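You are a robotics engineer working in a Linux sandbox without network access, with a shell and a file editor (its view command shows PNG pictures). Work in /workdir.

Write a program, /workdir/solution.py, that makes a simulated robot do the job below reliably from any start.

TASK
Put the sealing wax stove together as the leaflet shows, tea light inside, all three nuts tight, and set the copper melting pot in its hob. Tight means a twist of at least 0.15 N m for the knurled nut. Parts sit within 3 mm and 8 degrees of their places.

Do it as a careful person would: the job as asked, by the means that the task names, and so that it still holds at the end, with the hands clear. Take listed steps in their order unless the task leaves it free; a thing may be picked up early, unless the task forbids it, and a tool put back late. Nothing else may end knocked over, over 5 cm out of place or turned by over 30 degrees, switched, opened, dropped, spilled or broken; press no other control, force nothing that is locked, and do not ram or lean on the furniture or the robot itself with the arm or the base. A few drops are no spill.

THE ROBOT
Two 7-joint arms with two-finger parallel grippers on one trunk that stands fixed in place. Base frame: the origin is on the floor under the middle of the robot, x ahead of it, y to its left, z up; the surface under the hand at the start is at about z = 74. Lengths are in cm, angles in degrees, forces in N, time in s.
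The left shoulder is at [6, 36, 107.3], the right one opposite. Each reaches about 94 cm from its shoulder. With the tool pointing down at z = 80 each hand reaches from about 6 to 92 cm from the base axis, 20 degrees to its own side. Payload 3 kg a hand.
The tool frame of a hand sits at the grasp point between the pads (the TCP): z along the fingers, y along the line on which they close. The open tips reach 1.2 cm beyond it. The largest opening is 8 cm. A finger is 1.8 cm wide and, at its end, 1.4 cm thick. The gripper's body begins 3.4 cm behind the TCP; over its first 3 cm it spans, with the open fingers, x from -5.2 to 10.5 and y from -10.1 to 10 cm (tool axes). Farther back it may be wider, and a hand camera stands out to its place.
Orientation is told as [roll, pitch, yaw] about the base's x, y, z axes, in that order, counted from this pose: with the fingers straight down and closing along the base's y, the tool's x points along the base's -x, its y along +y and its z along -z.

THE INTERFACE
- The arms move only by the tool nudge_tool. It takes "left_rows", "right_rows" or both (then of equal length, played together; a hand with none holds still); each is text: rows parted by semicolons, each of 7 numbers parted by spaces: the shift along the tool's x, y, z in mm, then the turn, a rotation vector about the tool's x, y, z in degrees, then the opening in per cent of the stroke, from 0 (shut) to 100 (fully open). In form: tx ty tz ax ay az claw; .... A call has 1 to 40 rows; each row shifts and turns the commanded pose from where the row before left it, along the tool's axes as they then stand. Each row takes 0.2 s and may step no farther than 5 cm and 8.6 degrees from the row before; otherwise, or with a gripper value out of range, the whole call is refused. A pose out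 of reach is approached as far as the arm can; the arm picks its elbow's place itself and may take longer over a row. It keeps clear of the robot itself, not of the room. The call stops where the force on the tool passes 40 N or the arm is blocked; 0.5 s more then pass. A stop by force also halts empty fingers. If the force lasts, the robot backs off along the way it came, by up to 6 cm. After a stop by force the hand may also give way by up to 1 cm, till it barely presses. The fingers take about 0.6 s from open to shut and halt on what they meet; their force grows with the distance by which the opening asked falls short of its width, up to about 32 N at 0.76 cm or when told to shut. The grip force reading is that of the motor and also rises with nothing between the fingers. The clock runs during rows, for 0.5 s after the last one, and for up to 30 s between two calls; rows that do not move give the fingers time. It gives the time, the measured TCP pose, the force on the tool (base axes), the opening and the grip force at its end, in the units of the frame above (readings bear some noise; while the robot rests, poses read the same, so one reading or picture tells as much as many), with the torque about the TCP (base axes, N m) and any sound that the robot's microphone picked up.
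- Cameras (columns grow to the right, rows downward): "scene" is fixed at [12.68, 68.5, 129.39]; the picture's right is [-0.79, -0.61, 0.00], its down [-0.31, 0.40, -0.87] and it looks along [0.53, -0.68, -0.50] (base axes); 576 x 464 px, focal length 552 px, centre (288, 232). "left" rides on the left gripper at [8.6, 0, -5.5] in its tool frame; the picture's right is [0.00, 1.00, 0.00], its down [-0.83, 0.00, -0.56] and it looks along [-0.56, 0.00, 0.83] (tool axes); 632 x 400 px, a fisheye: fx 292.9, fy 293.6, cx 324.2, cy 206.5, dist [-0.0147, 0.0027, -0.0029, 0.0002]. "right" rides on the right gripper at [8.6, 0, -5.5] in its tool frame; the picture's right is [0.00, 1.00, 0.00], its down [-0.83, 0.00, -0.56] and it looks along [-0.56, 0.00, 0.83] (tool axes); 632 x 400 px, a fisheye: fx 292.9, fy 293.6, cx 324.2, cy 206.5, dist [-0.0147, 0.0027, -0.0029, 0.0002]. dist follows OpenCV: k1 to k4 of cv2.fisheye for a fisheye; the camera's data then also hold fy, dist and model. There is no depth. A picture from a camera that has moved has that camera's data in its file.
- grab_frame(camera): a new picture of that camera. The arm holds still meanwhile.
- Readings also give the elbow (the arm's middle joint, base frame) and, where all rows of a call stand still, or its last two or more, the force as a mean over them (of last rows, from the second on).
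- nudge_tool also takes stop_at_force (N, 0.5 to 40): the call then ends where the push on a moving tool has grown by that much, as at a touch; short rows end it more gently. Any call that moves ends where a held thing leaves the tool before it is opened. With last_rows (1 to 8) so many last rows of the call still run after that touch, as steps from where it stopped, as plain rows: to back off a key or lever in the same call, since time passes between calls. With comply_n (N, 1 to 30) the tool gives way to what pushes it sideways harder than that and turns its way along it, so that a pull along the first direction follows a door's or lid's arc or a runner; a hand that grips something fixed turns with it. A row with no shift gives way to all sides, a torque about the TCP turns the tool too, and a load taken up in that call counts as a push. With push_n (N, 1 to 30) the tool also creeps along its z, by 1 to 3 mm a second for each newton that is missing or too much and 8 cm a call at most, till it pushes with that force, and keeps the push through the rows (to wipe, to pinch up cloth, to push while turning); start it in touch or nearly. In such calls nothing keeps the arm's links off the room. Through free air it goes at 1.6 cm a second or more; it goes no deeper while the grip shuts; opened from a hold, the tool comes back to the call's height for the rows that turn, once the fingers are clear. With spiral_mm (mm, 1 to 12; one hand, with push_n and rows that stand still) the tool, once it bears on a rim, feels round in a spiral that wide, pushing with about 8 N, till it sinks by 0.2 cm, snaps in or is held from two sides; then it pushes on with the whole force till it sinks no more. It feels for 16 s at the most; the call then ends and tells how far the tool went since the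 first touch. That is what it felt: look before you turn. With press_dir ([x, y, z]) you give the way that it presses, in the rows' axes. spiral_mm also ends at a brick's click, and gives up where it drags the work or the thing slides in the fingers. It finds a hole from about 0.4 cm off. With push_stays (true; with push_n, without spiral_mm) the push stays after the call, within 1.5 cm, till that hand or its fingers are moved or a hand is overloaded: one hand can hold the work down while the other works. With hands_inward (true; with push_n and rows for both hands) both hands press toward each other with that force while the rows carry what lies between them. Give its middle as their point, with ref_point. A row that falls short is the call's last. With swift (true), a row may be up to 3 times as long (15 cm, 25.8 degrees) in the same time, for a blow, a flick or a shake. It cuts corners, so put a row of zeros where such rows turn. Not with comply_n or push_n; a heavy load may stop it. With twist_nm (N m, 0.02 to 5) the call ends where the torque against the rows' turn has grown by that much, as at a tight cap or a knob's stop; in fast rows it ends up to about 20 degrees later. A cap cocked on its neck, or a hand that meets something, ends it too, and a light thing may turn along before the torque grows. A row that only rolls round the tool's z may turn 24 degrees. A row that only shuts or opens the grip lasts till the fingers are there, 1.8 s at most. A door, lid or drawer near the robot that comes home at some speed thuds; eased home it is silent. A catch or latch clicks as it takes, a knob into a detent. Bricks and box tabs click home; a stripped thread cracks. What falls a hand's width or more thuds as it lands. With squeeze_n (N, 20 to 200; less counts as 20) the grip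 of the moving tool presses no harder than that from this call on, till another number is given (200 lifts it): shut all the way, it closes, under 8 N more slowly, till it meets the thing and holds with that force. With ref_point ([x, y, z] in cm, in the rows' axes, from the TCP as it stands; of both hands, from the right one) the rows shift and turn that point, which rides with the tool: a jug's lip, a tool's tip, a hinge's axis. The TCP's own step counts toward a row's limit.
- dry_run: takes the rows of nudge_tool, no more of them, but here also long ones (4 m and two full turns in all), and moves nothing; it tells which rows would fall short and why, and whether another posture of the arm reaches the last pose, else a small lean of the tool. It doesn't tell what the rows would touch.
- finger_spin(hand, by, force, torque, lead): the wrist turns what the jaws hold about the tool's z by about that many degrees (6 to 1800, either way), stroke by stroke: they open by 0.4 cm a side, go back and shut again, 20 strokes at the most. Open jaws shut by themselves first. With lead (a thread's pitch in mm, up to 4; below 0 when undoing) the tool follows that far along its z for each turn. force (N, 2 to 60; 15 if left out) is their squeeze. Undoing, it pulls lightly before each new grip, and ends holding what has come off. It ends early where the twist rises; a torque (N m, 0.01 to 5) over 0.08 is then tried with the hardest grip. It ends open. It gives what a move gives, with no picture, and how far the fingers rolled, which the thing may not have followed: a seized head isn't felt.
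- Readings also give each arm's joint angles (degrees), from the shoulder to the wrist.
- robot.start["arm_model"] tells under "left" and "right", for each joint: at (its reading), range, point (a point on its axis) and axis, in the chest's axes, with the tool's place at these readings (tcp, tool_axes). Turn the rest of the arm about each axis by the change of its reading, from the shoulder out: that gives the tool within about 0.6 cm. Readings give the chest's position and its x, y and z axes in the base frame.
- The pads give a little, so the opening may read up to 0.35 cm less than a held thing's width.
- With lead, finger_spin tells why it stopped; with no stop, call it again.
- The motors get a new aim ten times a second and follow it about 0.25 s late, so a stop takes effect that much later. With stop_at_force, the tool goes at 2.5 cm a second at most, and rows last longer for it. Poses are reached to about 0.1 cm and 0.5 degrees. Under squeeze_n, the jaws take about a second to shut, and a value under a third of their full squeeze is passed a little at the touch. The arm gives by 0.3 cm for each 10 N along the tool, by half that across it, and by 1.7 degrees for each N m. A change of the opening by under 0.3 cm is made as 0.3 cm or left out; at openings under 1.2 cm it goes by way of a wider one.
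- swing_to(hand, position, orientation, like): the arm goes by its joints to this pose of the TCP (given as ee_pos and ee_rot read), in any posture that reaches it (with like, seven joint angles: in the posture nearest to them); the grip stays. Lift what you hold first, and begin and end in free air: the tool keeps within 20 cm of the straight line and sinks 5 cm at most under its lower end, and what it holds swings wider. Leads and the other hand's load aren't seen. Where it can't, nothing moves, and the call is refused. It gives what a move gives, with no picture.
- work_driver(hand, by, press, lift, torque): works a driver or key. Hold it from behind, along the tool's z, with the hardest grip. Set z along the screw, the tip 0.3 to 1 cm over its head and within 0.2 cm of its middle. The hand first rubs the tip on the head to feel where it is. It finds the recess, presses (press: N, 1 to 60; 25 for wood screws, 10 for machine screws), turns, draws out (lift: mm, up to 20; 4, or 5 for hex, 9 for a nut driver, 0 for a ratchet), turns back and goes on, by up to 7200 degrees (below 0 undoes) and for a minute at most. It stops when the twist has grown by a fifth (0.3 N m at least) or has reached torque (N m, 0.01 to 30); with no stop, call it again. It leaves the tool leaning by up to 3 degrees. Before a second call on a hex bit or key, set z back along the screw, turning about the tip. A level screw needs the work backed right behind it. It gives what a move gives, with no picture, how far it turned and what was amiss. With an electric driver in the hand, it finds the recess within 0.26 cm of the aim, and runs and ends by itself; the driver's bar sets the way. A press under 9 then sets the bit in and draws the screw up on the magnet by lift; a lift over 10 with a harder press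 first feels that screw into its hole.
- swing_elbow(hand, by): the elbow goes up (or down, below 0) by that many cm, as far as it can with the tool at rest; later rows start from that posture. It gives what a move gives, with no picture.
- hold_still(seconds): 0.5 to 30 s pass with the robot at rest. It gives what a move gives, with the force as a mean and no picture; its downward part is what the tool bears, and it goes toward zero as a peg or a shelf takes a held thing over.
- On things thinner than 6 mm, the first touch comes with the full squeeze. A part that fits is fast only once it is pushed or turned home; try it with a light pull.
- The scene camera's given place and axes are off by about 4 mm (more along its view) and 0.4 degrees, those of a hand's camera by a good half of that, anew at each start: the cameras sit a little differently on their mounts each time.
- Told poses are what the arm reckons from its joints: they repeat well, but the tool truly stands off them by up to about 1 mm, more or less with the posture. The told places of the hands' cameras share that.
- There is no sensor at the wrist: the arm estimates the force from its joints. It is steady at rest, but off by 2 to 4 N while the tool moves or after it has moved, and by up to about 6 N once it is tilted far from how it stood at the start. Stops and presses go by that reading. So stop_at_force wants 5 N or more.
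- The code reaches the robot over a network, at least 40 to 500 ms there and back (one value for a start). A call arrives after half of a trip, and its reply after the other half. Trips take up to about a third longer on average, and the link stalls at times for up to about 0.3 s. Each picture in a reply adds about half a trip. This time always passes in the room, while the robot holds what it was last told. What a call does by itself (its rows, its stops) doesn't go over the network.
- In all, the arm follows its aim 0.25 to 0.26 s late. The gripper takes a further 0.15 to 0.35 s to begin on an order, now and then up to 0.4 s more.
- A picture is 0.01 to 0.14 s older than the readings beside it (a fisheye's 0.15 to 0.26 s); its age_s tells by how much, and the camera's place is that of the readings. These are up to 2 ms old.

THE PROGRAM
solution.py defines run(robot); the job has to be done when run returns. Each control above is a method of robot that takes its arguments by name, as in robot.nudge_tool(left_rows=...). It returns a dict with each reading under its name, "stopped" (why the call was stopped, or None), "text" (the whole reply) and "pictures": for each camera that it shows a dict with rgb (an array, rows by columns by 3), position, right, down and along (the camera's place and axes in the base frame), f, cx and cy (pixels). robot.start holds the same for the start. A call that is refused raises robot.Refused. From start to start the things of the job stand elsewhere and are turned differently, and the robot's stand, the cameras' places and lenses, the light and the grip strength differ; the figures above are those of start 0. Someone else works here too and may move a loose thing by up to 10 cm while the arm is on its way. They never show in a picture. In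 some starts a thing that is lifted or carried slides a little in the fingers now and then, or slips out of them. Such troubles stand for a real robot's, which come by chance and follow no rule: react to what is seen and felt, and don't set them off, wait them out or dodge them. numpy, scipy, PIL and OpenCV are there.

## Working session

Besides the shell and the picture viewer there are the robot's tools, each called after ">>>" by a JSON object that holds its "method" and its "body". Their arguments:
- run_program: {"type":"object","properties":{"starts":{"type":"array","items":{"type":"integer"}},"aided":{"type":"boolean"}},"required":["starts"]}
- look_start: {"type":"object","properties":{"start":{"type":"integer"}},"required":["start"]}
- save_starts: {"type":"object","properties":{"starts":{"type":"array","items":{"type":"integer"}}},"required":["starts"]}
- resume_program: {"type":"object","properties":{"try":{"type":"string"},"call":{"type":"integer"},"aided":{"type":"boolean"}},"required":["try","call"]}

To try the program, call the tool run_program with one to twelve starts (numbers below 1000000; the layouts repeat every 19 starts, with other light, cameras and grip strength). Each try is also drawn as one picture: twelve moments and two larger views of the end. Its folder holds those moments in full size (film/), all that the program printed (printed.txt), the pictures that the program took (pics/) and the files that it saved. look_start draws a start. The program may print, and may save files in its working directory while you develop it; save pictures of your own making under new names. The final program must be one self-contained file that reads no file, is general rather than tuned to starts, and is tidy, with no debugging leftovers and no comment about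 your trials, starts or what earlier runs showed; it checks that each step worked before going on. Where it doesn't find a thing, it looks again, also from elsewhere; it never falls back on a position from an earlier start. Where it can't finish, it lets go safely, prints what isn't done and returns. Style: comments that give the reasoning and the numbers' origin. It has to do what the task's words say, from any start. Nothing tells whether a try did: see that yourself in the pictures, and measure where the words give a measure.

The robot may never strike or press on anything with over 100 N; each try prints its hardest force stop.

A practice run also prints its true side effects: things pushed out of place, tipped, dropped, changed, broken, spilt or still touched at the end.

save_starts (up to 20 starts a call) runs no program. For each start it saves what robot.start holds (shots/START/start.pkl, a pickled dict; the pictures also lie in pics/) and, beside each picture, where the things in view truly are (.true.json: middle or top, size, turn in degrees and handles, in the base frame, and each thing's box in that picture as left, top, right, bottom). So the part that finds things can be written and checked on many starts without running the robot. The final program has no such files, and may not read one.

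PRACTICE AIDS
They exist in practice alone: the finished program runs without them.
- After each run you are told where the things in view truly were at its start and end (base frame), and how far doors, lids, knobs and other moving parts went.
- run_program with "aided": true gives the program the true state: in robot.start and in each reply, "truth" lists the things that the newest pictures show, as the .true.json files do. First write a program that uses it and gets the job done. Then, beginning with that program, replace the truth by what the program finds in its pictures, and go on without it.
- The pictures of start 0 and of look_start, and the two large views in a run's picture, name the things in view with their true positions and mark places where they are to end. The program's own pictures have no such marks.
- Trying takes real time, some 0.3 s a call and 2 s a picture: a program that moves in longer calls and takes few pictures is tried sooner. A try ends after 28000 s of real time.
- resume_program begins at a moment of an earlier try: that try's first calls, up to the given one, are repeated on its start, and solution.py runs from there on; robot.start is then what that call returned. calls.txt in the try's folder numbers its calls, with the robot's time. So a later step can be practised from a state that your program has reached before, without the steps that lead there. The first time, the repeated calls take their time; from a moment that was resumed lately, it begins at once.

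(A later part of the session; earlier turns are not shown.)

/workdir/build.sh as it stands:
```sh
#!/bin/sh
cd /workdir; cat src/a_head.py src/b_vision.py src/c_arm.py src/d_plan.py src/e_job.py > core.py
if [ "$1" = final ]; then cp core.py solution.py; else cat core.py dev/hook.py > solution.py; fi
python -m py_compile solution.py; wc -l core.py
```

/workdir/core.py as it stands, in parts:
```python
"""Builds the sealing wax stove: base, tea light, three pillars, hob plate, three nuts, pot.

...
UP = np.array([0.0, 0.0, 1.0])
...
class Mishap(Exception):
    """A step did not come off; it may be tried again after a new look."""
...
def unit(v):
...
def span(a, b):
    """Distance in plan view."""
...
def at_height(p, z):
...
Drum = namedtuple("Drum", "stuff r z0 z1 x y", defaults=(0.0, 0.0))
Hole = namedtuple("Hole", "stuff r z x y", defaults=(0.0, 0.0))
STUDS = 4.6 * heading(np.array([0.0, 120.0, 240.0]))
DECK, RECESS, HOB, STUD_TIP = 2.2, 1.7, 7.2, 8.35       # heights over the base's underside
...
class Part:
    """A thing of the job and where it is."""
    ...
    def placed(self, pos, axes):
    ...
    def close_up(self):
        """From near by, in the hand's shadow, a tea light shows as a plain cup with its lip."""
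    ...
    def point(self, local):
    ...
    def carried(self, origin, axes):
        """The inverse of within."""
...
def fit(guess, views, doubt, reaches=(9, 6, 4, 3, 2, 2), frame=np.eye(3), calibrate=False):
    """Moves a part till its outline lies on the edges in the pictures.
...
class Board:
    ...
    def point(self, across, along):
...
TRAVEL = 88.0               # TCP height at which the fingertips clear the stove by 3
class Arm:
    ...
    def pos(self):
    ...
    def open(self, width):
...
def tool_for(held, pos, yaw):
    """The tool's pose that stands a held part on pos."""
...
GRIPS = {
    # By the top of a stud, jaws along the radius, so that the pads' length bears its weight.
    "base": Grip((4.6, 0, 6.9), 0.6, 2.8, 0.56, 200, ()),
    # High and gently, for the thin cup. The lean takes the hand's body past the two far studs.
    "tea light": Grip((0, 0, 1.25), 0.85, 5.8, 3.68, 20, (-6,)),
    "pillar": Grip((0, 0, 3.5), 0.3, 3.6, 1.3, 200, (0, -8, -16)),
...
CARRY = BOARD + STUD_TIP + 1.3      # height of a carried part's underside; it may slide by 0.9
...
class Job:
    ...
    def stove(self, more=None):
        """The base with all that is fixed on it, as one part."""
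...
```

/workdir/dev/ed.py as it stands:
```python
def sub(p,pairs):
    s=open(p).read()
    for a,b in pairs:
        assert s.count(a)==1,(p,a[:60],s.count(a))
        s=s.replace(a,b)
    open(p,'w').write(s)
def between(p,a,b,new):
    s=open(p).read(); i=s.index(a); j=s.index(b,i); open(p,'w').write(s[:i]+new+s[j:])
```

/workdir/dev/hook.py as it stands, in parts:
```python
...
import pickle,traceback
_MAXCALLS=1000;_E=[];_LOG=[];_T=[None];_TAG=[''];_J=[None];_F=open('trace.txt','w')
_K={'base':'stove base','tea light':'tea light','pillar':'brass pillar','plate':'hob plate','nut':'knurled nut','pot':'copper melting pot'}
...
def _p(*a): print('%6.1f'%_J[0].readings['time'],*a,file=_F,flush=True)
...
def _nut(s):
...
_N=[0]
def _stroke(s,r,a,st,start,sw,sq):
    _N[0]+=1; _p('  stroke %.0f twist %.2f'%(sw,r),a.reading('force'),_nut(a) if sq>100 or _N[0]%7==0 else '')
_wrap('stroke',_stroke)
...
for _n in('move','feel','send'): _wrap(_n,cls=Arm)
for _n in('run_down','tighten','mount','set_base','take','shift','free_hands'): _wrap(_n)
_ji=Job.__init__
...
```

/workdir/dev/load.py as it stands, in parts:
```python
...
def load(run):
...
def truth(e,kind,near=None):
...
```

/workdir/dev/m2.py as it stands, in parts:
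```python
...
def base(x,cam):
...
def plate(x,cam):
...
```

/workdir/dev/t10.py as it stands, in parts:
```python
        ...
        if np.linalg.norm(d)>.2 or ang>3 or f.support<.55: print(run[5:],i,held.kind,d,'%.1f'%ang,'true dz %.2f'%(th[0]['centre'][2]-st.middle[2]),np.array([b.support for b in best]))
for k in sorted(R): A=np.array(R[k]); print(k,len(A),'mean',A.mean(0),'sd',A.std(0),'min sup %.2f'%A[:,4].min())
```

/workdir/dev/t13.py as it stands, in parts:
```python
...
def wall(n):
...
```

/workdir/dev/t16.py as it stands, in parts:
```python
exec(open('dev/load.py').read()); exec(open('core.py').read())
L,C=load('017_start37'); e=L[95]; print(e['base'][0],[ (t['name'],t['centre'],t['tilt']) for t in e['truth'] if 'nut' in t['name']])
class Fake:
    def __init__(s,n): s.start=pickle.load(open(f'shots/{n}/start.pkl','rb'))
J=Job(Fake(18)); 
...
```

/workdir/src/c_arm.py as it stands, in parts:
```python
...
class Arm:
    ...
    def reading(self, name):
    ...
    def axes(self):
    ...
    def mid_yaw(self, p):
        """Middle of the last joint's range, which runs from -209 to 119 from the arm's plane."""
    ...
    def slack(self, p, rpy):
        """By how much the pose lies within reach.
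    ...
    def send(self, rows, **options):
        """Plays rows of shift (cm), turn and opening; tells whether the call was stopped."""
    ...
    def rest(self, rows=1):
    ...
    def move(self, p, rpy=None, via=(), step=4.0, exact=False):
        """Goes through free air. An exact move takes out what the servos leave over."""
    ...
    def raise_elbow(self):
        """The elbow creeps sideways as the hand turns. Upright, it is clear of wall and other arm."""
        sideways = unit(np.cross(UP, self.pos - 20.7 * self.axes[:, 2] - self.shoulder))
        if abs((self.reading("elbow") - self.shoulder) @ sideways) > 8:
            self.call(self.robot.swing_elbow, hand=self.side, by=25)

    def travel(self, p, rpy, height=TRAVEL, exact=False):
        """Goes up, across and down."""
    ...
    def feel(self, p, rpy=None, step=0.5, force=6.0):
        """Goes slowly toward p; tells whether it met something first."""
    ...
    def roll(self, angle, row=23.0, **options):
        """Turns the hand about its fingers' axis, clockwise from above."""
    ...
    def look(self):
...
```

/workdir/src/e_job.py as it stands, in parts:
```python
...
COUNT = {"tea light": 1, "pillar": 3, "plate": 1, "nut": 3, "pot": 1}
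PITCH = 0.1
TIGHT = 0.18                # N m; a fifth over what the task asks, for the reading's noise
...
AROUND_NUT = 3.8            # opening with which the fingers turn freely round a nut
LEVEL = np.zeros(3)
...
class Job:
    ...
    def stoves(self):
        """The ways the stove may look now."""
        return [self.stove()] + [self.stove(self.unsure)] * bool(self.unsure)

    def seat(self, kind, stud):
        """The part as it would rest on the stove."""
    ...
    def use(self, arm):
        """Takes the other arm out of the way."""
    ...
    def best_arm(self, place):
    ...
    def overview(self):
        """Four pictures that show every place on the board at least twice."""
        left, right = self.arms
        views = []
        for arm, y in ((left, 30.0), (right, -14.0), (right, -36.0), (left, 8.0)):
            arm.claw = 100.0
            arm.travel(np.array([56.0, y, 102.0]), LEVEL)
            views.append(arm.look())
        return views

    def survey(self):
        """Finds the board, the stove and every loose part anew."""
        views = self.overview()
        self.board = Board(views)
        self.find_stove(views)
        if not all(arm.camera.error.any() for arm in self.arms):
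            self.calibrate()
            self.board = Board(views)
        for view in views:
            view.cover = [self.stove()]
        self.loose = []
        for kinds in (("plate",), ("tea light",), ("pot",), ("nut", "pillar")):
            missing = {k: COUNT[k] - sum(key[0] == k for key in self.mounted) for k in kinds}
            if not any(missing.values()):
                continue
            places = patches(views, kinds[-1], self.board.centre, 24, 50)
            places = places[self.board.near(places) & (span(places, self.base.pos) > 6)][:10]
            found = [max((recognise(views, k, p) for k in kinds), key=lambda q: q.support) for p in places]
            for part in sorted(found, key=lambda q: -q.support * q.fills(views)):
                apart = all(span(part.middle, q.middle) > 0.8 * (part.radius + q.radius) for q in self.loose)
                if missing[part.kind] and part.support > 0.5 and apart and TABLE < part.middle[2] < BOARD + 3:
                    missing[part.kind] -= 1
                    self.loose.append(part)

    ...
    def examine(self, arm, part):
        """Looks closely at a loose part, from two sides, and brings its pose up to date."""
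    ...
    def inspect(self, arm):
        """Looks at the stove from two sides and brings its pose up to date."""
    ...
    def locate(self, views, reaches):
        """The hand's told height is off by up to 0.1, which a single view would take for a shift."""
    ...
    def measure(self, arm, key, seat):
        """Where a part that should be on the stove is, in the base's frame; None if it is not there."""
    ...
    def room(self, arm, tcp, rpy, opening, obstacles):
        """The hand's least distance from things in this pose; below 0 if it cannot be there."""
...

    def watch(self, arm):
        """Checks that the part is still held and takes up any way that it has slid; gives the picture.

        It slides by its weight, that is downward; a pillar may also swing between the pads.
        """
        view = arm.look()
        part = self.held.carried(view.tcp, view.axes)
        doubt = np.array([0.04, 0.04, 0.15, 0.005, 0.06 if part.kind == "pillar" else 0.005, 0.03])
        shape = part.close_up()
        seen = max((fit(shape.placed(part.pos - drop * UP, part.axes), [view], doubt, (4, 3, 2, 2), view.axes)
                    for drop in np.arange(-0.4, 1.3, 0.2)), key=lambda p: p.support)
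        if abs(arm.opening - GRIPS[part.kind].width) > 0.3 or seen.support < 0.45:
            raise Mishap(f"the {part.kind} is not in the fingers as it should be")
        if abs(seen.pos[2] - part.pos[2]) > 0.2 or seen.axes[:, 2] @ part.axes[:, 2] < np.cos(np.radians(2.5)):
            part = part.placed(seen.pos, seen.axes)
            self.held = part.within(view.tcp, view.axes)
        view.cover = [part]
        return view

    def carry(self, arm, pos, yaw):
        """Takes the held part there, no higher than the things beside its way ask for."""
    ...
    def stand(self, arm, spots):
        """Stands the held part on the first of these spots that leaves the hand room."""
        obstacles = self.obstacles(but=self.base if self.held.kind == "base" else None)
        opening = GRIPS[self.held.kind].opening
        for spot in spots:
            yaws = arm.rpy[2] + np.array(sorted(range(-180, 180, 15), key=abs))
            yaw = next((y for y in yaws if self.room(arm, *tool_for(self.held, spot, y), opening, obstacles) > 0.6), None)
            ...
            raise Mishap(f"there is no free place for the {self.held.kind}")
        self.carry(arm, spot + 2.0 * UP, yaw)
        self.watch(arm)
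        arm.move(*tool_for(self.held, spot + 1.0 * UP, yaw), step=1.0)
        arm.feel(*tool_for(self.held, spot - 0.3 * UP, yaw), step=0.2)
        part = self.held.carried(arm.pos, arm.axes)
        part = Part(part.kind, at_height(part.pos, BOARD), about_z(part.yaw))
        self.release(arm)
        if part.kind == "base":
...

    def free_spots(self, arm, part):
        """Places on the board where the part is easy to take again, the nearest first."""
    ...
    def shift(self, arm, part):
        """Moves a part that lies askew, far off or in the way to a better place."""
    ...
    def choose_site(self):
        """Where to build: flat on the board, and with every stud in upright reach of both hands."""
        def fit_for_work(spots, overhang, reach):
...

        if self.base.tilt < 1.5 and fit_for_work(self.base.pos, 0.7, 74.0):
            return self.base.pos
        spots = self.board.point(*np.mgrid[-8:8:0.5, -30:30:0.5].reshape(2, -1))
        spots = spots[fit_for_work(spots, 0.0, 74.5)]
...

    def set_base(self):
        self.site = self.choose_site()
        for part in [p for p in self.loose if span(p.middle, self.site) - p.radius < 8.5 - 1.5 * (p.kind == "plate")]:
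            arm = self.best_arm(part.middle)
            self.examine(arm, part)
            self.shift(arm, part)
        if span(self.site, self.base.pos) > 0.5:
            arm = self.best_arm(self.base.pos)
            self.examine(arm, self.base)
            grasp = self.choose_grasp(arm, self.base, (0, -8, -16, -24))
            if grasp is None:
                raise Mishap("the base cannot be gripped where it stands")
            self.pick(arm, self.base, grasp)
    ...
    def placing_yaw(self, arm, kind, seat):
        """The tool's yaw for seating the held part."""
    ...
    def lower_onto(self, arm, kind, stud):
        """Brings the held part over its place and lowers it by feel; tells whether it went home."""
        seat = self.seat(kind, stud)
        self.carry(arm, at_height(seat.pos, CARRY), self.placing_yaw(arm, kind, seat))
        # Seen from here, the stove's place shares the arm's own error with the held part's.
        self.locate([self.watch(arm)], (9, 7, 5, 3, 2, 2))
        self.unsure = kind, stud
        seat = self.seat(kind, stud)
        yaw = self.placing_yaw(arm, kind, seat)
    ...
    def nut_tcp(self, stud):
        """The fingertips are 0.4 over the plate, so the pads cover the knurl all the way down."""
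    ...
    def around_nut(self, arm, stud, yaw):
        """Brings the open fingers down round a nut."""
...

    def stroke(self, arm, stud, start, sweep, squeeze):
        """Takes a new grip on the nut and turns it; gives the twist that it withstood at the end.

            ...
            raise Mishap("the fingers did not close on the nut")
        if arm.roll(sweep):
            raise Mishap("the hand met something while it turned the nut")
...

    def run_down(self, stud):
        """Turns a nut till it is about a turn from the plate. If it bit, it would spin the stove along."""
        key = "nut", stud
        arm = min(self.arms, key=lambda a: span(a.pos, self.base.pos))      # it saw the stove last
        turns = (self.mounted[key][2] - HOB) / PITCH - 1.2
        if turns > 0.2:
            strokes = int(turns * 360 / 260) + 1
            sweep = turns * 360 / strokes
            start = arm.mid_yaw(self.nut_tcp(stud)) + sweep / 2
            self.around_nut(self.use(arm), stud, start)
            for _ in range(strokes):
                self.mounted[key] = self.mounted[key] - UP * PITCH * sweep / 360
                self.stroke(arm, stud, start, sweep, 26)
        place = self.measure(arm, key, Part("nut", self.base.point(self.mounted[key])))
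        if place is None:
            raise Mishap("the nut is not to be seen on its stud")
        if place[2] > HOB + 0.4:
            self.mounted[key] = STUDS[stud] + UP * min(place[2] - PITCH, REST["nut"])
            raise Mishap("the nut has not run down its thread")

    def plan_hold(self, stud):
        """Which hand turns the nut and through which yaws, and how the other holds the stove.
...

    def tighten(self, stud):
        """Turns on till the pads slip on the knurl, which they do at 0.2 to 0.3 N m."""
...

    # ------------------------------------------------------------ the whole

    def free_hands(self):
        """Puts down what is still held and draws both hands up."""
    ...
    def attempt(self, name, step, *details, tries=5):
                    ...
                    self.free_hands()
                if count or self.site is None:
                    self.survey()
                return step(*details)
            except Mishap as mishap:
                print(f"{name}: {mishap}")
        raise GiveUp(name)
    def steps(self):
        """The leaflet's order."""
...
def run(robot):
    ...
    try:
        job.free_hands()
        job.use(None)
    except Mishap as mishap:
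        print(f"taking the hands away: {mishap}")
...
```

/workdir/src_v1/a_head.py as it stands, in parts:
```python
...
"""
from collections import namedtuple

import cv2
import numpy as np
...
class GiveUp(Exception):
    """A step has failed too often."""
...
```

View /workdir/pics/a.png

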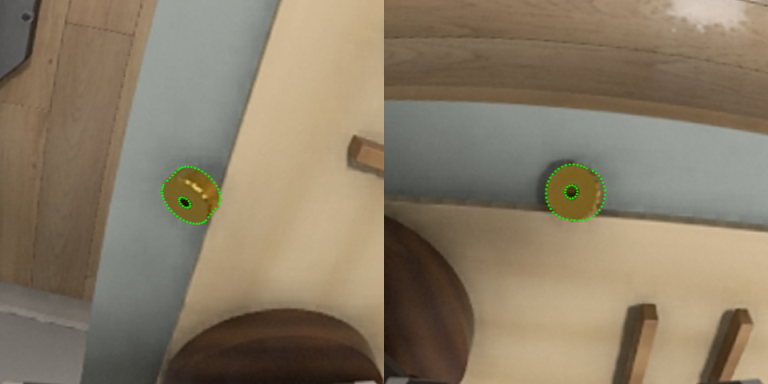

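```bash
cd /workdir; python - <<'E'
import pickle,glob,numpy as np
np.set_printoptions(precision=0,suppress=True,linewidth=200)
for f in sorted(glob.glob('runs/017*/arms.pkl')):
    E=pickle.load(open(f,'rb')); o=[]
    for side,sg in(('left',1),('right',-1)):
        seq=[];last=None
        for n,_,t,r in E:
            if np.linalg.norm(np.array(r[side+'_ee_pos'])-[56,36*sg,102])<1:
                j=round(r[side+'_joint angles'][0]/5)*5
                if j!=last: seq.append(j); last=j
        o.append('%s %s out %.0f'%(side[0],seq[:12],max(sg*r[side+'_elbow'][1] for _,_,_,r in E)))
    print(f[9:17],*o)
E
cat > dev/t17.py <<'E'
exec(open('dev/load.py').read()); exec(open('core.py').read())
class Fake:
    def __init__(s,n): s.start=pickle.load(open(f'shots/{n}/start.pkl','rb'))
J=Job(Fake(0)); R={}
for run in sorted(glob.glob('runs/017_start*')):
    L,C=load(run[5:])
    for i,e in enumerate(L):
        if e['tag']!='watch': continue
        v=e['v']; v.camera.error=e['err']; part=Part(*e['held']).carried(v.tcp,v.axes)
        J.base=Part('base',*e['base']); J.mounted=e['mounted']
        th=truth(e,part.kind,part.middle)
        if not th: continue
        low=span(part.pos,J.base.pos)<6 and part.pos[2]<CARRY-.5
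        for mode in (0,1,2):
            v.cover=[J.stove()]*(mode>0 and part.kind!='base')
            shape=part.close_up()
            if mode==2 and part.kind=='tea light': shape.holes=[Hole('any',1.85,1.6)]; shape.drums=[Drum('any',1.85,0,1.6)]
            doubt=np.array([0.04,0.04,0.15,0.005,0.06 if part.kind=='pillar' else 0.005,0.03])
            F=[fit(shape.placed(part.pos-d*UP,part.axes),[v],doubt,(4,3,2,2),v.axes) for d in np.arange(-.4,1.3,.2)]; f=max(F,key=lambda p:p.support)
            tz=th[0]['centre'][2]-{'base':4.15,'tea light':.8}.get(part.kind,part.height/2)
            R.setdefault((part.kind,low,mode),[]).append((f.pos[2]-tz,f.support))
            if part.kind=='tea light' and low and mode==1: print(run[-2:],i,'true %.2f fit %.2f'%(tz-part.pos[2],f.pos[2]-part.pos[2]),np.array([p.support for p in F]))
for k in sorted(R):
    if k[2]<2 or k[0]=='tea light': A=np.array(R[k]); print(k,len(A),'err mean %.2f max %.2f'%(A[:,0].mean(),np.abs(A[:,0]).max()),'min sup %.2f'%A[:,1].min())
E
python dev/t17.py
```

```text
start19/ l [5, -10, -20, 5, -5] out 37 r [5, -20, 10, 5, 0, 5] out 37
start20/ l [-15, -10, 0, 10, 0] out 36 r [5, 0, -10, 5, 10, 5] out 36
start23/ l [0, -5, -10, -20] out 38 r [0, 15, 10, 20, 15, 5] out 42
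start25/ l [10, 0, -5, 0, -5, 0, -5, 0, -35, -30] out 45 r [5, 15, 5, 10] out 37
start29/ l [5, 20, 15, 10] out 37 r [-5, 0, -5, 0, -5, 10, 5, 0] out 38
start31/ l [-10, 0, 5, -20, -15] out 41 r [5, 30, 25, 20, 15, 5, 10, 5, 0, 5] out 37
start34/ l [5, 0, -5] out 36 r [0, -20, 5, 35, 40, 35, 40, 35, 30] out 47
start37/ l [-10, 10, 5, -20] out 36 r [0, 15, 10, 15, 10, 5] out 37
19 40 true -0.09 fit -0.05 [0.16 0.89 0.89 0.84 0.8  0.05 0.1  0.1  0.08]
20 37 true 0.04 fit 0.08 [0.26 0.9  0.9  0.9  0.26 0.26 0.28 0.28 0.25]
25 20 true -0.00 fit 0.06 [0.15 0.91 0.91 0.91 0.41 0.08 0.08 0.   0.  ]
25 32 true -0.03 fit 0.03 [0.15 0.91 0.91 0.91 0.54 0.06 0.08 0.06 0.11]
25 33 true -0.01 fit 0.04 [0.29 0.86 0.86 0.89 0.42 0.15 0.14 0.11 0.16]
29 36 true -0.01 fit 0.03 [0.14 0.82 0.75 0.64 0.23 0.28 0.26 0.14 0.  ]
29 48 true 0.05 fit -0.01 [0.11 0.62 0.64 0.52 0.47 0.29 0.22 0.23 0.  ]
29 60 true 0.04 fit 0.03 [0.14 0.62 0.64 0.67 0.29 0.25 0.29 0.14 0.14]
29 72 true -0.01 fit 0.03 [0.1  0.65 0.61 0.65 0.44 0.33 0.39 0.25 0.16]
29 84 true -0.01 fit 0.02 [0.14 0.88 0.85 0.62 0.27 0.25 0.29 0.28 0.  ]
31 34 true -0.01 fit -0.03 [0.13 0.46 0.65 0.64 0.3  0.23 0.19 0.21 0.  ]
31 46 true -0.05 fit 0.07 [0.24 0.7  0.71 0.67 0.35 0.31 0.27 0.33 0.2 ]
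31 58 true 0.03 fit -0.00 [0.23 0.69 0.76 0.65 0.35 0.3  0.35 0.25 0.  ]
34 40 true -0.06 fit 0.06 [0.28 0.8  0.82 0.82 0.19 0.16 0.22 0.11 0.19]
37 40 true -0.03 fit 0.09 [0.14 0.77 0.78 0.79 0.24 0.29 0.33 0.41 0.  ]
37 52 true 0.01 fit 0.12 [0.14 0.88 0.88 0.88 0.26 0.33 0.33 0.46 0.  ]
37 64 true -0.00 fit 0.10 [0.19 0.88 0.88 0.88 0.2  0.38 0.44 0.39 0.  ]
('base', np.False_, 0) 5 err mean 0.03 max 0.10 min sup 0.85
('base', np.False_, 1) 5 err mean 0.03 max 0.10 min sup 0.85
('base', np.True_, 0) 2 err mean 0.04 max 0.07 min sup 0.75
('base', np.True_, 1) 2 err mean 0.04 max 0.07 min sup 0.75
('nut', np.False_, 0) 20 err mean 0.02 max 0.14 min sup 0.66
('nut', np.False_, 1) 20 err mean 0.02 max 0.14 min sup 0.66
('nut', np.True_, 0) 22 err mean 0.04 max 0.11 min sup 0.58
('nut', np.True_, 1) 22 err mean 0.04 max 0.11 min sup 0.58
('pillar', np.False_, 0) 22 err mean 0.10 max 0.19 min sup 0.79
('pillar', np.False_, 1) 22 err mean 0.10 max 0.19 min sup 0.79
('pillar', np.True_, 0) 11 err mean 0.10 max 0.15 min sup 0.61
('pillar', np.True_, 1) 11 err mean 0.10 max 0.15 min sup 0.67
('plate', np.False_, 0) 8 err mean 0.08 max 0.11 min sup 0.72
('plate', np.False_, 1) 8 err mean 0.08 max 0.11 min sup 0.72
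('plate', np.True_, 0) 13 err mean 0.10 max 0.19 min sup 0.53
('plate', np.True_, 1) 13 err mean 0.10 max 0.19 min sup 0.59
('pot', np.False_, 0) 2 err mean 0.07 max 0.12 min sup 0.74
('pot', np.False_, 1) 2 err mean 0.07 max 0.12 min sup 0.74
('pot', np.True_, 0) 2 err mean 0.08 max 0.09 min sup 0.54
('pot', np.True_, 1) 2 err mean 0.09 max 0.10 min sup 0.62
('tea light', np.False_, 0) 33 err mean 0.03 max 0.09 min sup 0.76
('tea light', np.False_, 1) 33 err mean 0.03 max 0.09 min sup 0.76
('tea light', np.False_, 2) 33 err mean 0.09 max 0.16 min sup 0.66
('tea light', np.True_, 0) 17 err mean 0.05 max 0.12 min sup 0.30
('tea light', np.True_, 1) 17 err mean 0.05 max 0.12 min sup 0.64
('tea light', np.True_, 2) 17 err mean 0.11 max 0.17 min sup 0.67
```

```bash
cd /workdir; cat > /tmp/p1.py <<'E'
import sys; sys.path.insert(0,'dev')
from ed import *
sub('src/c_arm.py',[('''        sideways = unit(np.cross(UP, self.pos - 20.7 * self.axes[:, 2] - self.shoulder))
        if abs((self.reading("elbow") - self.shoulder) @ sideways) > 8:
''','''        outward = self.sign * unit(np.cross(UP, self.pos - 20.7 * self.axes[:, 2] - self.shoulder))
        if not -8 < (self.reading("elbow") - self.shoulder) @ outward < 4:
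''')])
J='src/e_job.py'
sub(J,[('''        view = arm.look()
        part = self.held.carried(view.tcp, view.axes)
''','''        view = arm.look()
        view.cover = [self.stove()] * (self.held.kind != "base")
        part = self.held.carried(view.tcp, view.axes)
'''),
('''        seat = self.seat(kind, stud)
        self.carry(arm, at_height(seat.pos, CARRY), self.placing_yaw(arm, kind, seat))
        # Seen from here, the stove's place shares the arm's own error with the held part's.
        self.locate([self.watch(arm)], (9, 7, 5, 3, 2, 2))
        self.unsure = kind, stud
''','''        seat = self.seat(kind, stud)
        self.unsure = kind, stud
        self.carry(arm, at_height(seat.pos, CARRY), self.placing_yaw(arm, kind, seat))
        # Seen from here, the stove's place shares the arm's own error with the held part's.
        self.locate([self.watch(arm)], (9, 7, 5, 3, 2, 2))
'''),
('''        return [self.stove()] + [self.stove(self.unsure)] * bool(self.unsure)
''','''        return [self.stove()] + ([self.stove(self.unsure)] if self.unsure and not self.held else [])
'''),
('''        if self.base.tilt < 1.5 and fit_for_work(self.base.pos, 0.7, 74.0):
            return self.base.pos
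''','''        chosen_before = self.site is not None and span(self.site, self.base.pos) < 1.5
        if chosen_before or (self.base.tilt < 1.5 and fit_for_work(self.base.pos, 0.7, 74.0)):
            return self.base.pos
'''),
])
between(J,'    def set_base(self):','        if span(self.site, self.base.pos) > 0.5:','''    def set_base(self):
        """Clears the site and stands the base on it. Parts that lie askew are stood up while there is room."""
        def troubles(part):
            return part.tilt > 8 or span(part.middle, self.site) - part.radius < 8.5 - 1.5 * (part.kind == "plate")

        self.site = self.choose_site()
        for part in list(filter(troubles, self.loose)):
            arm = self.best_arm(part.middle)
            self.examine(arm, part)
            if troubles(part):
                self.shift(arm, part)
''')
between(J,'    def run_down(self, stud):','    def plan_hold(self, stud):','''    def run_down(self, stud):
        """Turns a nut till it is over a turn from the plate. If it bit, it would spin the stove along."""
        key = "nut", stud
        arm = min(self.arms, key=lambda a: span(a.pos, self.base.pos))      # it saw the stove last
        if arm.slack(self.nut_tcp(stud), LEVEL) < 0.7:
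            arm = self.best_arm(self.nut_tcp(stud))
        turns = (self.mounted[key][2] - HOB) / PITCH - 1.2
        if turns > 0.2:
            strokes = int(turns * 360 / 260) + 1
            sweep = turns * 360 / strokes
            start = arm.mid_yaw(self.nut_tcp(stud)) + sweep / 2
            self.around_nut(self.use(arm), stud, start)
            for _ in range(strokes):
                self.mounted[key] = self.mounted[key] - UP * PITCH * sweep / 360
                self.stroke(arm, stud, start, start - sweep, 26)
        if self.measure(arm, key, Part("nut", self.base.point(self.mounted[key]))) is None:
            raise Mishap("the nut is not to be seen on its stud")

''')
between(J,'    def tighten(self, stud):','    # ------------------------------------------------------------ the whole','''    def turn_tight(self, stud, hold):
        """Turns on till the pads slip on the knurl and two strokes have shown enough twist.

        The twist rises to about 0.3 N m as the pads ride up one of the knurl's twelve ridges and
        falls to nothing behind it, so the strokes end at different angles till one ends on a rise.
        """
        firm, start, end = 0, hold.high, hold.low
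        for _ in range(40):
            if abs(hold.helper.pos[2] - hold.press[2]) > 0.7:
                raise Mishap("the holding hand does not rest on its nut")
            if self.stroke(hold.worker, stud, start, end, 200) > TIGHT:
                firm, start = firm + 1, min(hold.high, end + 30)
            else:
                start, end = hold.high, hold.low + (end - hold.low + 7.5) % 30
            if firm == 2:
                return
        raise Mishap("the nut does not come tight")

    def tighten(self, stud):
        self.inspect(self.use(self.plan_hold(stud).worker))
        hold = self.plan_hold(stud)
        worker, helper, press, rpy = hold.worker, self.use(hold.helper), hold.press, hold.rpy
        # The holding hand leans only once it is over the stove, which keeps its elbow off the wall.
        way = [(at_height(press, 95.0), rpy * UP), (press + 7 * UP, rpy)]
        helper.raise_elbow()
        helper.claw = 0.0
        helper.move(press + 1.2 * UP, rpy, via=way, exact=True)
        try:
            helper.feel(press - 0.6 * UP, rpy, step=0.2)
            helper.send(helper.rest(3), push_n=12, push_stays=True, press_dir=(helper.axes.T @ -UP).round(3).tolist())
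            self.around_nut(worker, stud, (hold.low + hold.high) / 2)
            self.turn_tight(stud, hold)
            self.mounted["nut", stud] = STUDS[stud] + UP * HOB
        finally:
            worker.open(AROUND_NUT)
            worker.travel(worker.home, LEVEL)
            helper.move(helper.pos + 1.5 * UP, step=0.5)
            helper.move(helper.home, LEVEL, via=way[::-1])

''')
sub(J,[('def stroke(self, arm, stud, start, sweep, squeeze):','def stroke(self, arm, stud, start, end, squeeze):'),
('"""Takes a new grip on the nut and turns it; gives the twist that it withstood at the end.','"""Takes a new grip on the nut and turns from one yaw to another; gives the twist at the end.'),
('if arm.roll(sweep):','if arm.roll(start - end):'),
('''                if count or self.site is None:
                    self.survey()
''','''                if count or self.site is None:
                    self.survey()
                if count and step != self.set_base and not self.unsure and len(self.mounted) < 2:
                    self.set_base()         # without pillars, a base that was moved can be fetched back
''')])
sub('dev/hook.py',[("def _stroke(s,r,a,st,start,sw,sq):\n    _N[0]+=1; _p('  stroke %.0f twist %.2f'%(sw,r),a.reading('force'),_nut(a) if sq>100 or _N[0]%7==0 else '')",
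"def _stroke(s,r,a,st,start,end,sq):\n    _N[0]+=1; _p('  stroke %.0f twist %.2f'%(start-end,r),a.reading('force'),_nut(a) if sq>100 or _N[0]%7==0 else '')"),("_MAXCALLS=1000","_MAXCALLS=1100")])
E
python /tmp/p1.py; grep -n "def attempt" -A18 src/e_job.py; ./build.sh
```

```text
589:    def attempt(self, name, step, *details, tries=5):
590-        """Does a step; after a mishap it frees the hands, looks at everything anew and tries again."""
591-        for count in range(tries):
592-            try:
593-                if count:
594-                    self.free_hands()
595-                if count or self.site is None:
596-                    self.survey()
597-                if count and step != self.set_base and not self.unsure and len(self.mounted) < 2:
598-                    self.set_base()         # without pillars, a base that was moved can be fetched back
599-                return step(*details)
600-            except Mishap as mishap:
601-                print(f"{name}: {mishap}")
602-        raise GiveUp(name)
603-
604-    def steps(self):
605-        """The leaflet's order."""
606-        steps = [("base", self.set_base), ("tea light", self.mount, "tea light", 0)]
607-        steps += [(f"pillar {k + 1}", self.mount, "pillar", k) for k in range(3)]
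1381 core.py
```

```bash
cd /workdir; cat > dev/t18.py <<'E'
exec(open('dev/load.py').read()); exec(open('core.py').read())
L,C=load('017_start37')
for i in (29,30,31,32,33,34): print(i,L[i]['tag'],L[i]['t'],L[i]['pos'],[(t['centre']) for t in truth(L[i],'tea light')])
L,C=load('017_start20')
for i,e in enumerate(L[:30]):
    if e['tag'] in('pick','examine'): print(i,e['tag'],e['t'],e['pos'],[(t['centre']) for t in truth(e,'nut',e['pos'])[:1]])
E
python dev/t18.py; grep -h '!!' runs/01[2-4]_*/trace.txt runs/017_start{20,34}/trace.txt | sed 's/\[(array.*//; s/pic.*//' | cut -c8- | sort | uniq -c | sort -rn | head -30
```

```text
29 examine 132.5 [ 74.86 -36.44  88.02] [[75.3, -36.1, 75.7]]
30 examine 136.0 [ 74.99 -35.83  88.05] [[75.3, -36.1, 75.7]]
31 pick 141.5 [ 75.38 -36.16  81.98] [[75.3, -36.1, 75.7]]
32 overview 151.6 [ 55.96  29.97 102.02] [[80.5, -29.8, 75.7]]
33 overview 154.8 [ 56.03 -14.   101.98] [[80.5, -29.8, 75.7]]
34 overview 157.5 [ 56.07 -36.06 101.93] [[80.5, -29.8, 75.7]]
10 examine 40.4 [66.93 -3.09 88.01] [[67.0, -2.6, 75.6]]
11 examine 43.5 [66.62 -2.58 87.97] [[67.0, -2.6, 75.6]]
12 pick 48.5 [66.96 -2.5  81.96] [[67.4, -11.9, 75.6]]
17 examine 73.8 [79.54  0.7  88.8 ] [[69.8, 6.9, 75.6]]
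18 examine 77.0 [81.3  -3.01 88.68] [[69.8, 6.9, 75.6]]
19 pick 80.1 [78.53  2.31 85.54] [[69.8, 6.9, 75.6]]
     27 !! MISHAP in survey the stove's base is not to be seen 
      9 !! MISHAP in move the hand met something on its way 
      8 !! MISHAP in tighten the nut does not come tight 
      6 !! MISHAP in inspect the stove is no longer where it was seen 
      5 !! MISHAP in stand there is no free place for the nut 
      4 !! MISHAP in send the part slipped out of the fingers 
      2 !! MISHAP in 
      1 !! MISHAP in run_down the nut has not run down its thread 
      1 !! MISHAP in mount the nut would not go into its place 
      1 !! MISHAP in locate the stove is no longer where it was seen 
```

```bash
cd /workdir; for f in $(grep -l "slipped out" runs/01[2-4]_*/trace.txt); do echo "## $f"; grep -B3 -A2 "slipped out" $f | sed 's/  */ /g; s/array//g' | cut -c1-250; done; grep -h "no free place" runs/01[2-4]_*/trace.txt | head -1 | cut -c1-200; grep -l "no free place" runs/01[2-4]_*/trace.txt
```

```text
## runs/014_start13/trace.txt
 222.5 #127 STOP row 28 (right hand): force as was asked; the 
 228.6 feel True left 0.56 [-1.9 -1.1 0.9] [ 0.18 -0.16 -0.17]
 233.1 #131 STOP row 23 (right hand): the held thing left the 
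 238.1 !! MISHAP in send the part slipped out of the fingers pic 40 call 131 [(([ 55.99, 37.92, 101.93]), ([-0.1, -0.1, -0.2]), 8.0), (([61.08, -0.18, 79.79]), ([-0.2, -5.9, 1. ]), 2.73)]
 251.0 survey pla(63,20|0.83) pot(74,-30|0.74) pil(58,34|0.88) nut(67,-30|0.87) nut(72,-9|0.82) pil(72,27|0.85) nut(73,-17|0.73) pil(77,18|0.83)
 266.2 inspect right 0.84 [61.35 -0.1 ] 60 err [-0.05 0.1 0.05] tilt 0/0 dyaw -0.6
--
 973.0 torque 0.02 2.33
 975.2 torque 0.0 3.83
 977.9 #627 STOP row 7 (left hand): the held thing left the to 
 981.3 !! MISHAP in send the part slipped out of the fingers pic 104 call 627 [(([65.09, 5.12, 84.41]), ([ 0.7, 1.9, -135.9]), 0.0), (([59.32, -4.68, 83.53]), ([ -0.3, -41.9, 69.7]), 0.0)]
1001.5 survey pot(75,-30|0.91)
1001.5 hold left [60.04 -4.95 83.59] [ 0. -42. 85.] -124.0 -64.0
## runs/014_start3/trace.txt
1670.2 torque -0.24 2.28
1672.5 torque 0.04 3.78
1674.5 #1269 STOP row 5 (left hand): the held thing left the to 
1676.4 !! MISHAP in send the part slipped out of the fingers pic 117 call 1269 [(([66.62, -6.06, 84.95]), ([ 1.1, 1.3, -114.6]), 0.0), (([ 59.29, -15.42, 83.48]), ([ -0.6, -41.8, 70.4]), 0.0)]
1696.4 survey pot(73,-47|0.94)
1696.4 hold left [ 60.35 -15.33 83.59] [ 0. -42. 70.] -141.0 -81.0
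--
2217.2 torque -0.02 2.34
2219.5 torque 0.03 3.84
2221.9 #1784 STOP row 7 (left hand): the held thing left the to 
2225.4 !! MISHAP in send the part slipped out of the fingers pic 129 call 1784 [(([67.98, -6.46, 84.41]), ([ 0.5, 0.3, -132.8]), 0.0), (([ 60.74, -15.34, 83.54]), ([ -0.5, -42. , 70.3]), 0.0)]
 455.9 !! MISHAP in stand there is no free place for the nut pic 67 call 251 [(array([ 56.07,  38.07, 101.98]), array([-0.2,  0.2, -0.3]), 5.47), (array([71.88,  3.93, 86.74]), array([  0.5, -20.8,  2
runs/014_start7/trace.txt
```

```bash
cd /workdir; cat > /tmp/p2.py <<'E'
import sys; sys.path.insert(0,'dev')
from ed import *
J='src/e_job.py'
sub(J,[('''            arm.claw = 100.0
            arm.travel(np.array([56.0, y, 102.0]), LEVEL)
            views.append(arm.look())
''','''            if arm is not self.holder:
                arm.claw = 100.0
            arm.travel(np.array([56.0, y, 102.0]), LEVEL)
            views.append(arm.look())
            if arm is self.holder:
                views[-1].cover.append(self.held.carried(arm.pos, arm.axes))
'''),
('''            view.cover = [self.stove()]
        self.loose = []
''','''            view.cover.append(self.stove())
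        self.loose = []
        accounted = [kind for kind, _ in self.mounted] + ([self.held.kind] if self.held else [])
'''),
('''{k: COUNT[k] - sum(key[0] == k for key in self.mounted) for k in kinds}''','''{k: COUNT[k] - accounted.count(k) for k in kinds}'''),
('''        self.carry(arm, spot + 2.0 * UP, yaw)
        self.watch(arm)
        arm.move(*tool_for(self.held, spot + 1.0 * UP, yaw), step=1.0)
''','''        self.carry(arm, spot + 2.0 * UP, yaw)
        with suppress(Mishap):          # however it sits in the fingers, it has to go down, by feel
            self.watch(arm)
            arm.move(*tool_for(self.held, spot + 1.0 * UP, yaw), step=1.0)
        if not self.still_held():
            raise Mishap("the part is no longer in the fingers")
'''),
('''    def watch(self, arm):''','''    def still_held(self):
        """Whether the jaws stand at the width of what they took."""
        if self.held and abs(self.holder.opening - GRIPS[self.held.kind].width) > 0.3:
            self.held = self.holder = None
        return self.held is not None

    def watch(self, arm):'''),
('''        if abs(arm.opening - GRIPS[part.kind].width) > 0.3 or seen.support < 0.45:''','''        if not self.still_held() or seen.support < 0.45:'''),
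])
between(J,'    def free_hands(self):','    def steps(self):','''    def raise_hands(self):
        self.still_held()
        for arm in self.arms:
            if arm.pos[2] < TRAVEL - 1:
                if arm is not self.holder and arm.claw == 0 and arm.opening > 0.3:
                    arm.open(arm.opening + 1.0)
                arm.move(at_height(arm.pos, TRAVEL), step=1.5)

    def put_down(self):
        if self.still_held():
            arm, part = self.use(self.holder), self.held.carried(self.holder.pos, self.holder.axes)
            self.stand(arm, [self.site] if part.kind == "base" else self.free_spots(arm, part))
            self.unsure = None

    def recover(self):
        """Looks at everything anew and empties the hands."""
        self.raise_hands()
        if self.held and self.held.kind == "base":
            self.put_down()
        self.survey()
        self.put_down()
        if len(self.mounted) == 1 or (self.site is not None and not self.mounted):
            self.set_base()             # till it has pillars, a base that was moved can be fetched back

    def attempt(self, name, step, *details, tries=5):
        for count in range(tries):
            try:
                if count or self.site is None:
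                    self.recover()
                return step(*details)
            except Mishap as mishap:
                print(f"{name}: {mishap}")
        raise GiveUp(name)

''')
sub(J,[('''        job.free_hands()
        job.use(None)
''','''        job.raise_hands()
        job.put_down()
        job.use(None)
'''),
('''        if len(self.mounted) == 1 or (self.site is not None and not self.mounted):
''','''        if self.site is not None and len(self.mounted) < 2 and not self.unsure:
''')])
sub('src/a_head.py',[('from collections import namedtuple\n','from collections import namedtuple\nfrom contextlib import suppress\n')])
sub('dev/hook.py',[("'free_hands'","'recover'")])
E
python /tmp/p2.py; ./build.sh; python dev/t6.py 2>&1 | cut -c1-220
```

```text
1402 core.py
0 [70.93  0.23] BASE [  0. -23.] | shift tea light t25 [-24. 360.] 181 | nut p-16 | r70/60/-62 | r79/100/-62 | l80/-90/-62 3s
1 [66.5   1.46] clear nut [ 0 30] | BASE [-8. 41.] | l70/-80/-62 | r70/110/-62 | l80/-110/-62 3s
2 [65.5  5.6] pillar p-8 | nut p-8 | l80/-70/-62 | r80/110/-62 | l80/-120/-62 3s
3 [ 61.8 -11.6] BASE [ 0. 18.] | l80/-50/-62 | r70/100/-62 | l80/-100/-62 3s
4 [61.5 -6. ] BASE [ 0. 38.] | shift nut t49 [ 48. 180.] 491 | l80/-90/-62 | r80/100/-62 | l80/-140/-62 3s
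5 [71.  0.] BASE [ 0. -9.] | r79/130/-62 | l80/-110/-62 | r80/70/-62 3s
6 [63.5  8.4] r80/140/-62 | l80/-100/-62 | r80/90/-62 3s
7 [67.2  4. ] pillar p-8 | nut p-16 | l80/-150/-62 | l79/-100/-62 | r80/100/-62 3s
8 [61.5 -1. ] BASE [ 0. 19.] | l70/-100/-62 | r70/100/-62 | r70/120/-62 4s
9 [67.18 -1.03] BASE [  0. -61.] | pillar p-8 | r70/60/-62 | r80/100/-62 | l80/-80/-62 3s
10 [ 60.73 -14.34] BASE [ 0. 17.] | r80/110/-62 | l70/-110/-62 | r70/80/-62 3s
11 [62.2 -5.5] clear pillar [ 0 30] | BASE [ 0. 35.] | l80/-140/-62 | l80/-90/-62 | r79/100/-62 3s
12 [67.3  0. ] clear pillar [ 0 30] | BASE [  0. -35.] | shift nut t49 [ 48. 180.] 299 | shift nut t49 [ 48. 180.] 311 | l80/-120/-62 | r80/70/-62 | r80/130/-62 3s
13 [61.65 -0.02] BASE [ 0. 30.] | l69/-100/-62 | l70/-50/-62 | r70/100/-62 3s
14 [ 61.38 -12.22] BASE [ 0. 24.] | nut p-8 | l80/-50/-62 | r80/80/-62 | l79/-100/-62 3s
15 [61.46 -7.92] BASE [  0. -27.] | shift tea light t27 [-24. 360.] 131 | nut p-16 | l80/-110/-62 | r80/80/-62 | r80/120/-62 3s
16 [61.5 -1. ] BASE [ 0. 32.] | r80/100/-62 | l70/-100/-62 | l70/-50/-62 4s
17 [ 61.5 -10.5] clear nut [ 0 45] | BASE [ 0. 36.] | r80/120/-62 | l80/-110/-62 | l70/-80/-62 4s
18 [61.6 -8. ] BASE [ 0. 16.] | pillar p-8 | shift nut t34 [-24. 360.] 184 | r80/130/-62 | l70/-120/-62 | l70/-60/-62 3s
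```

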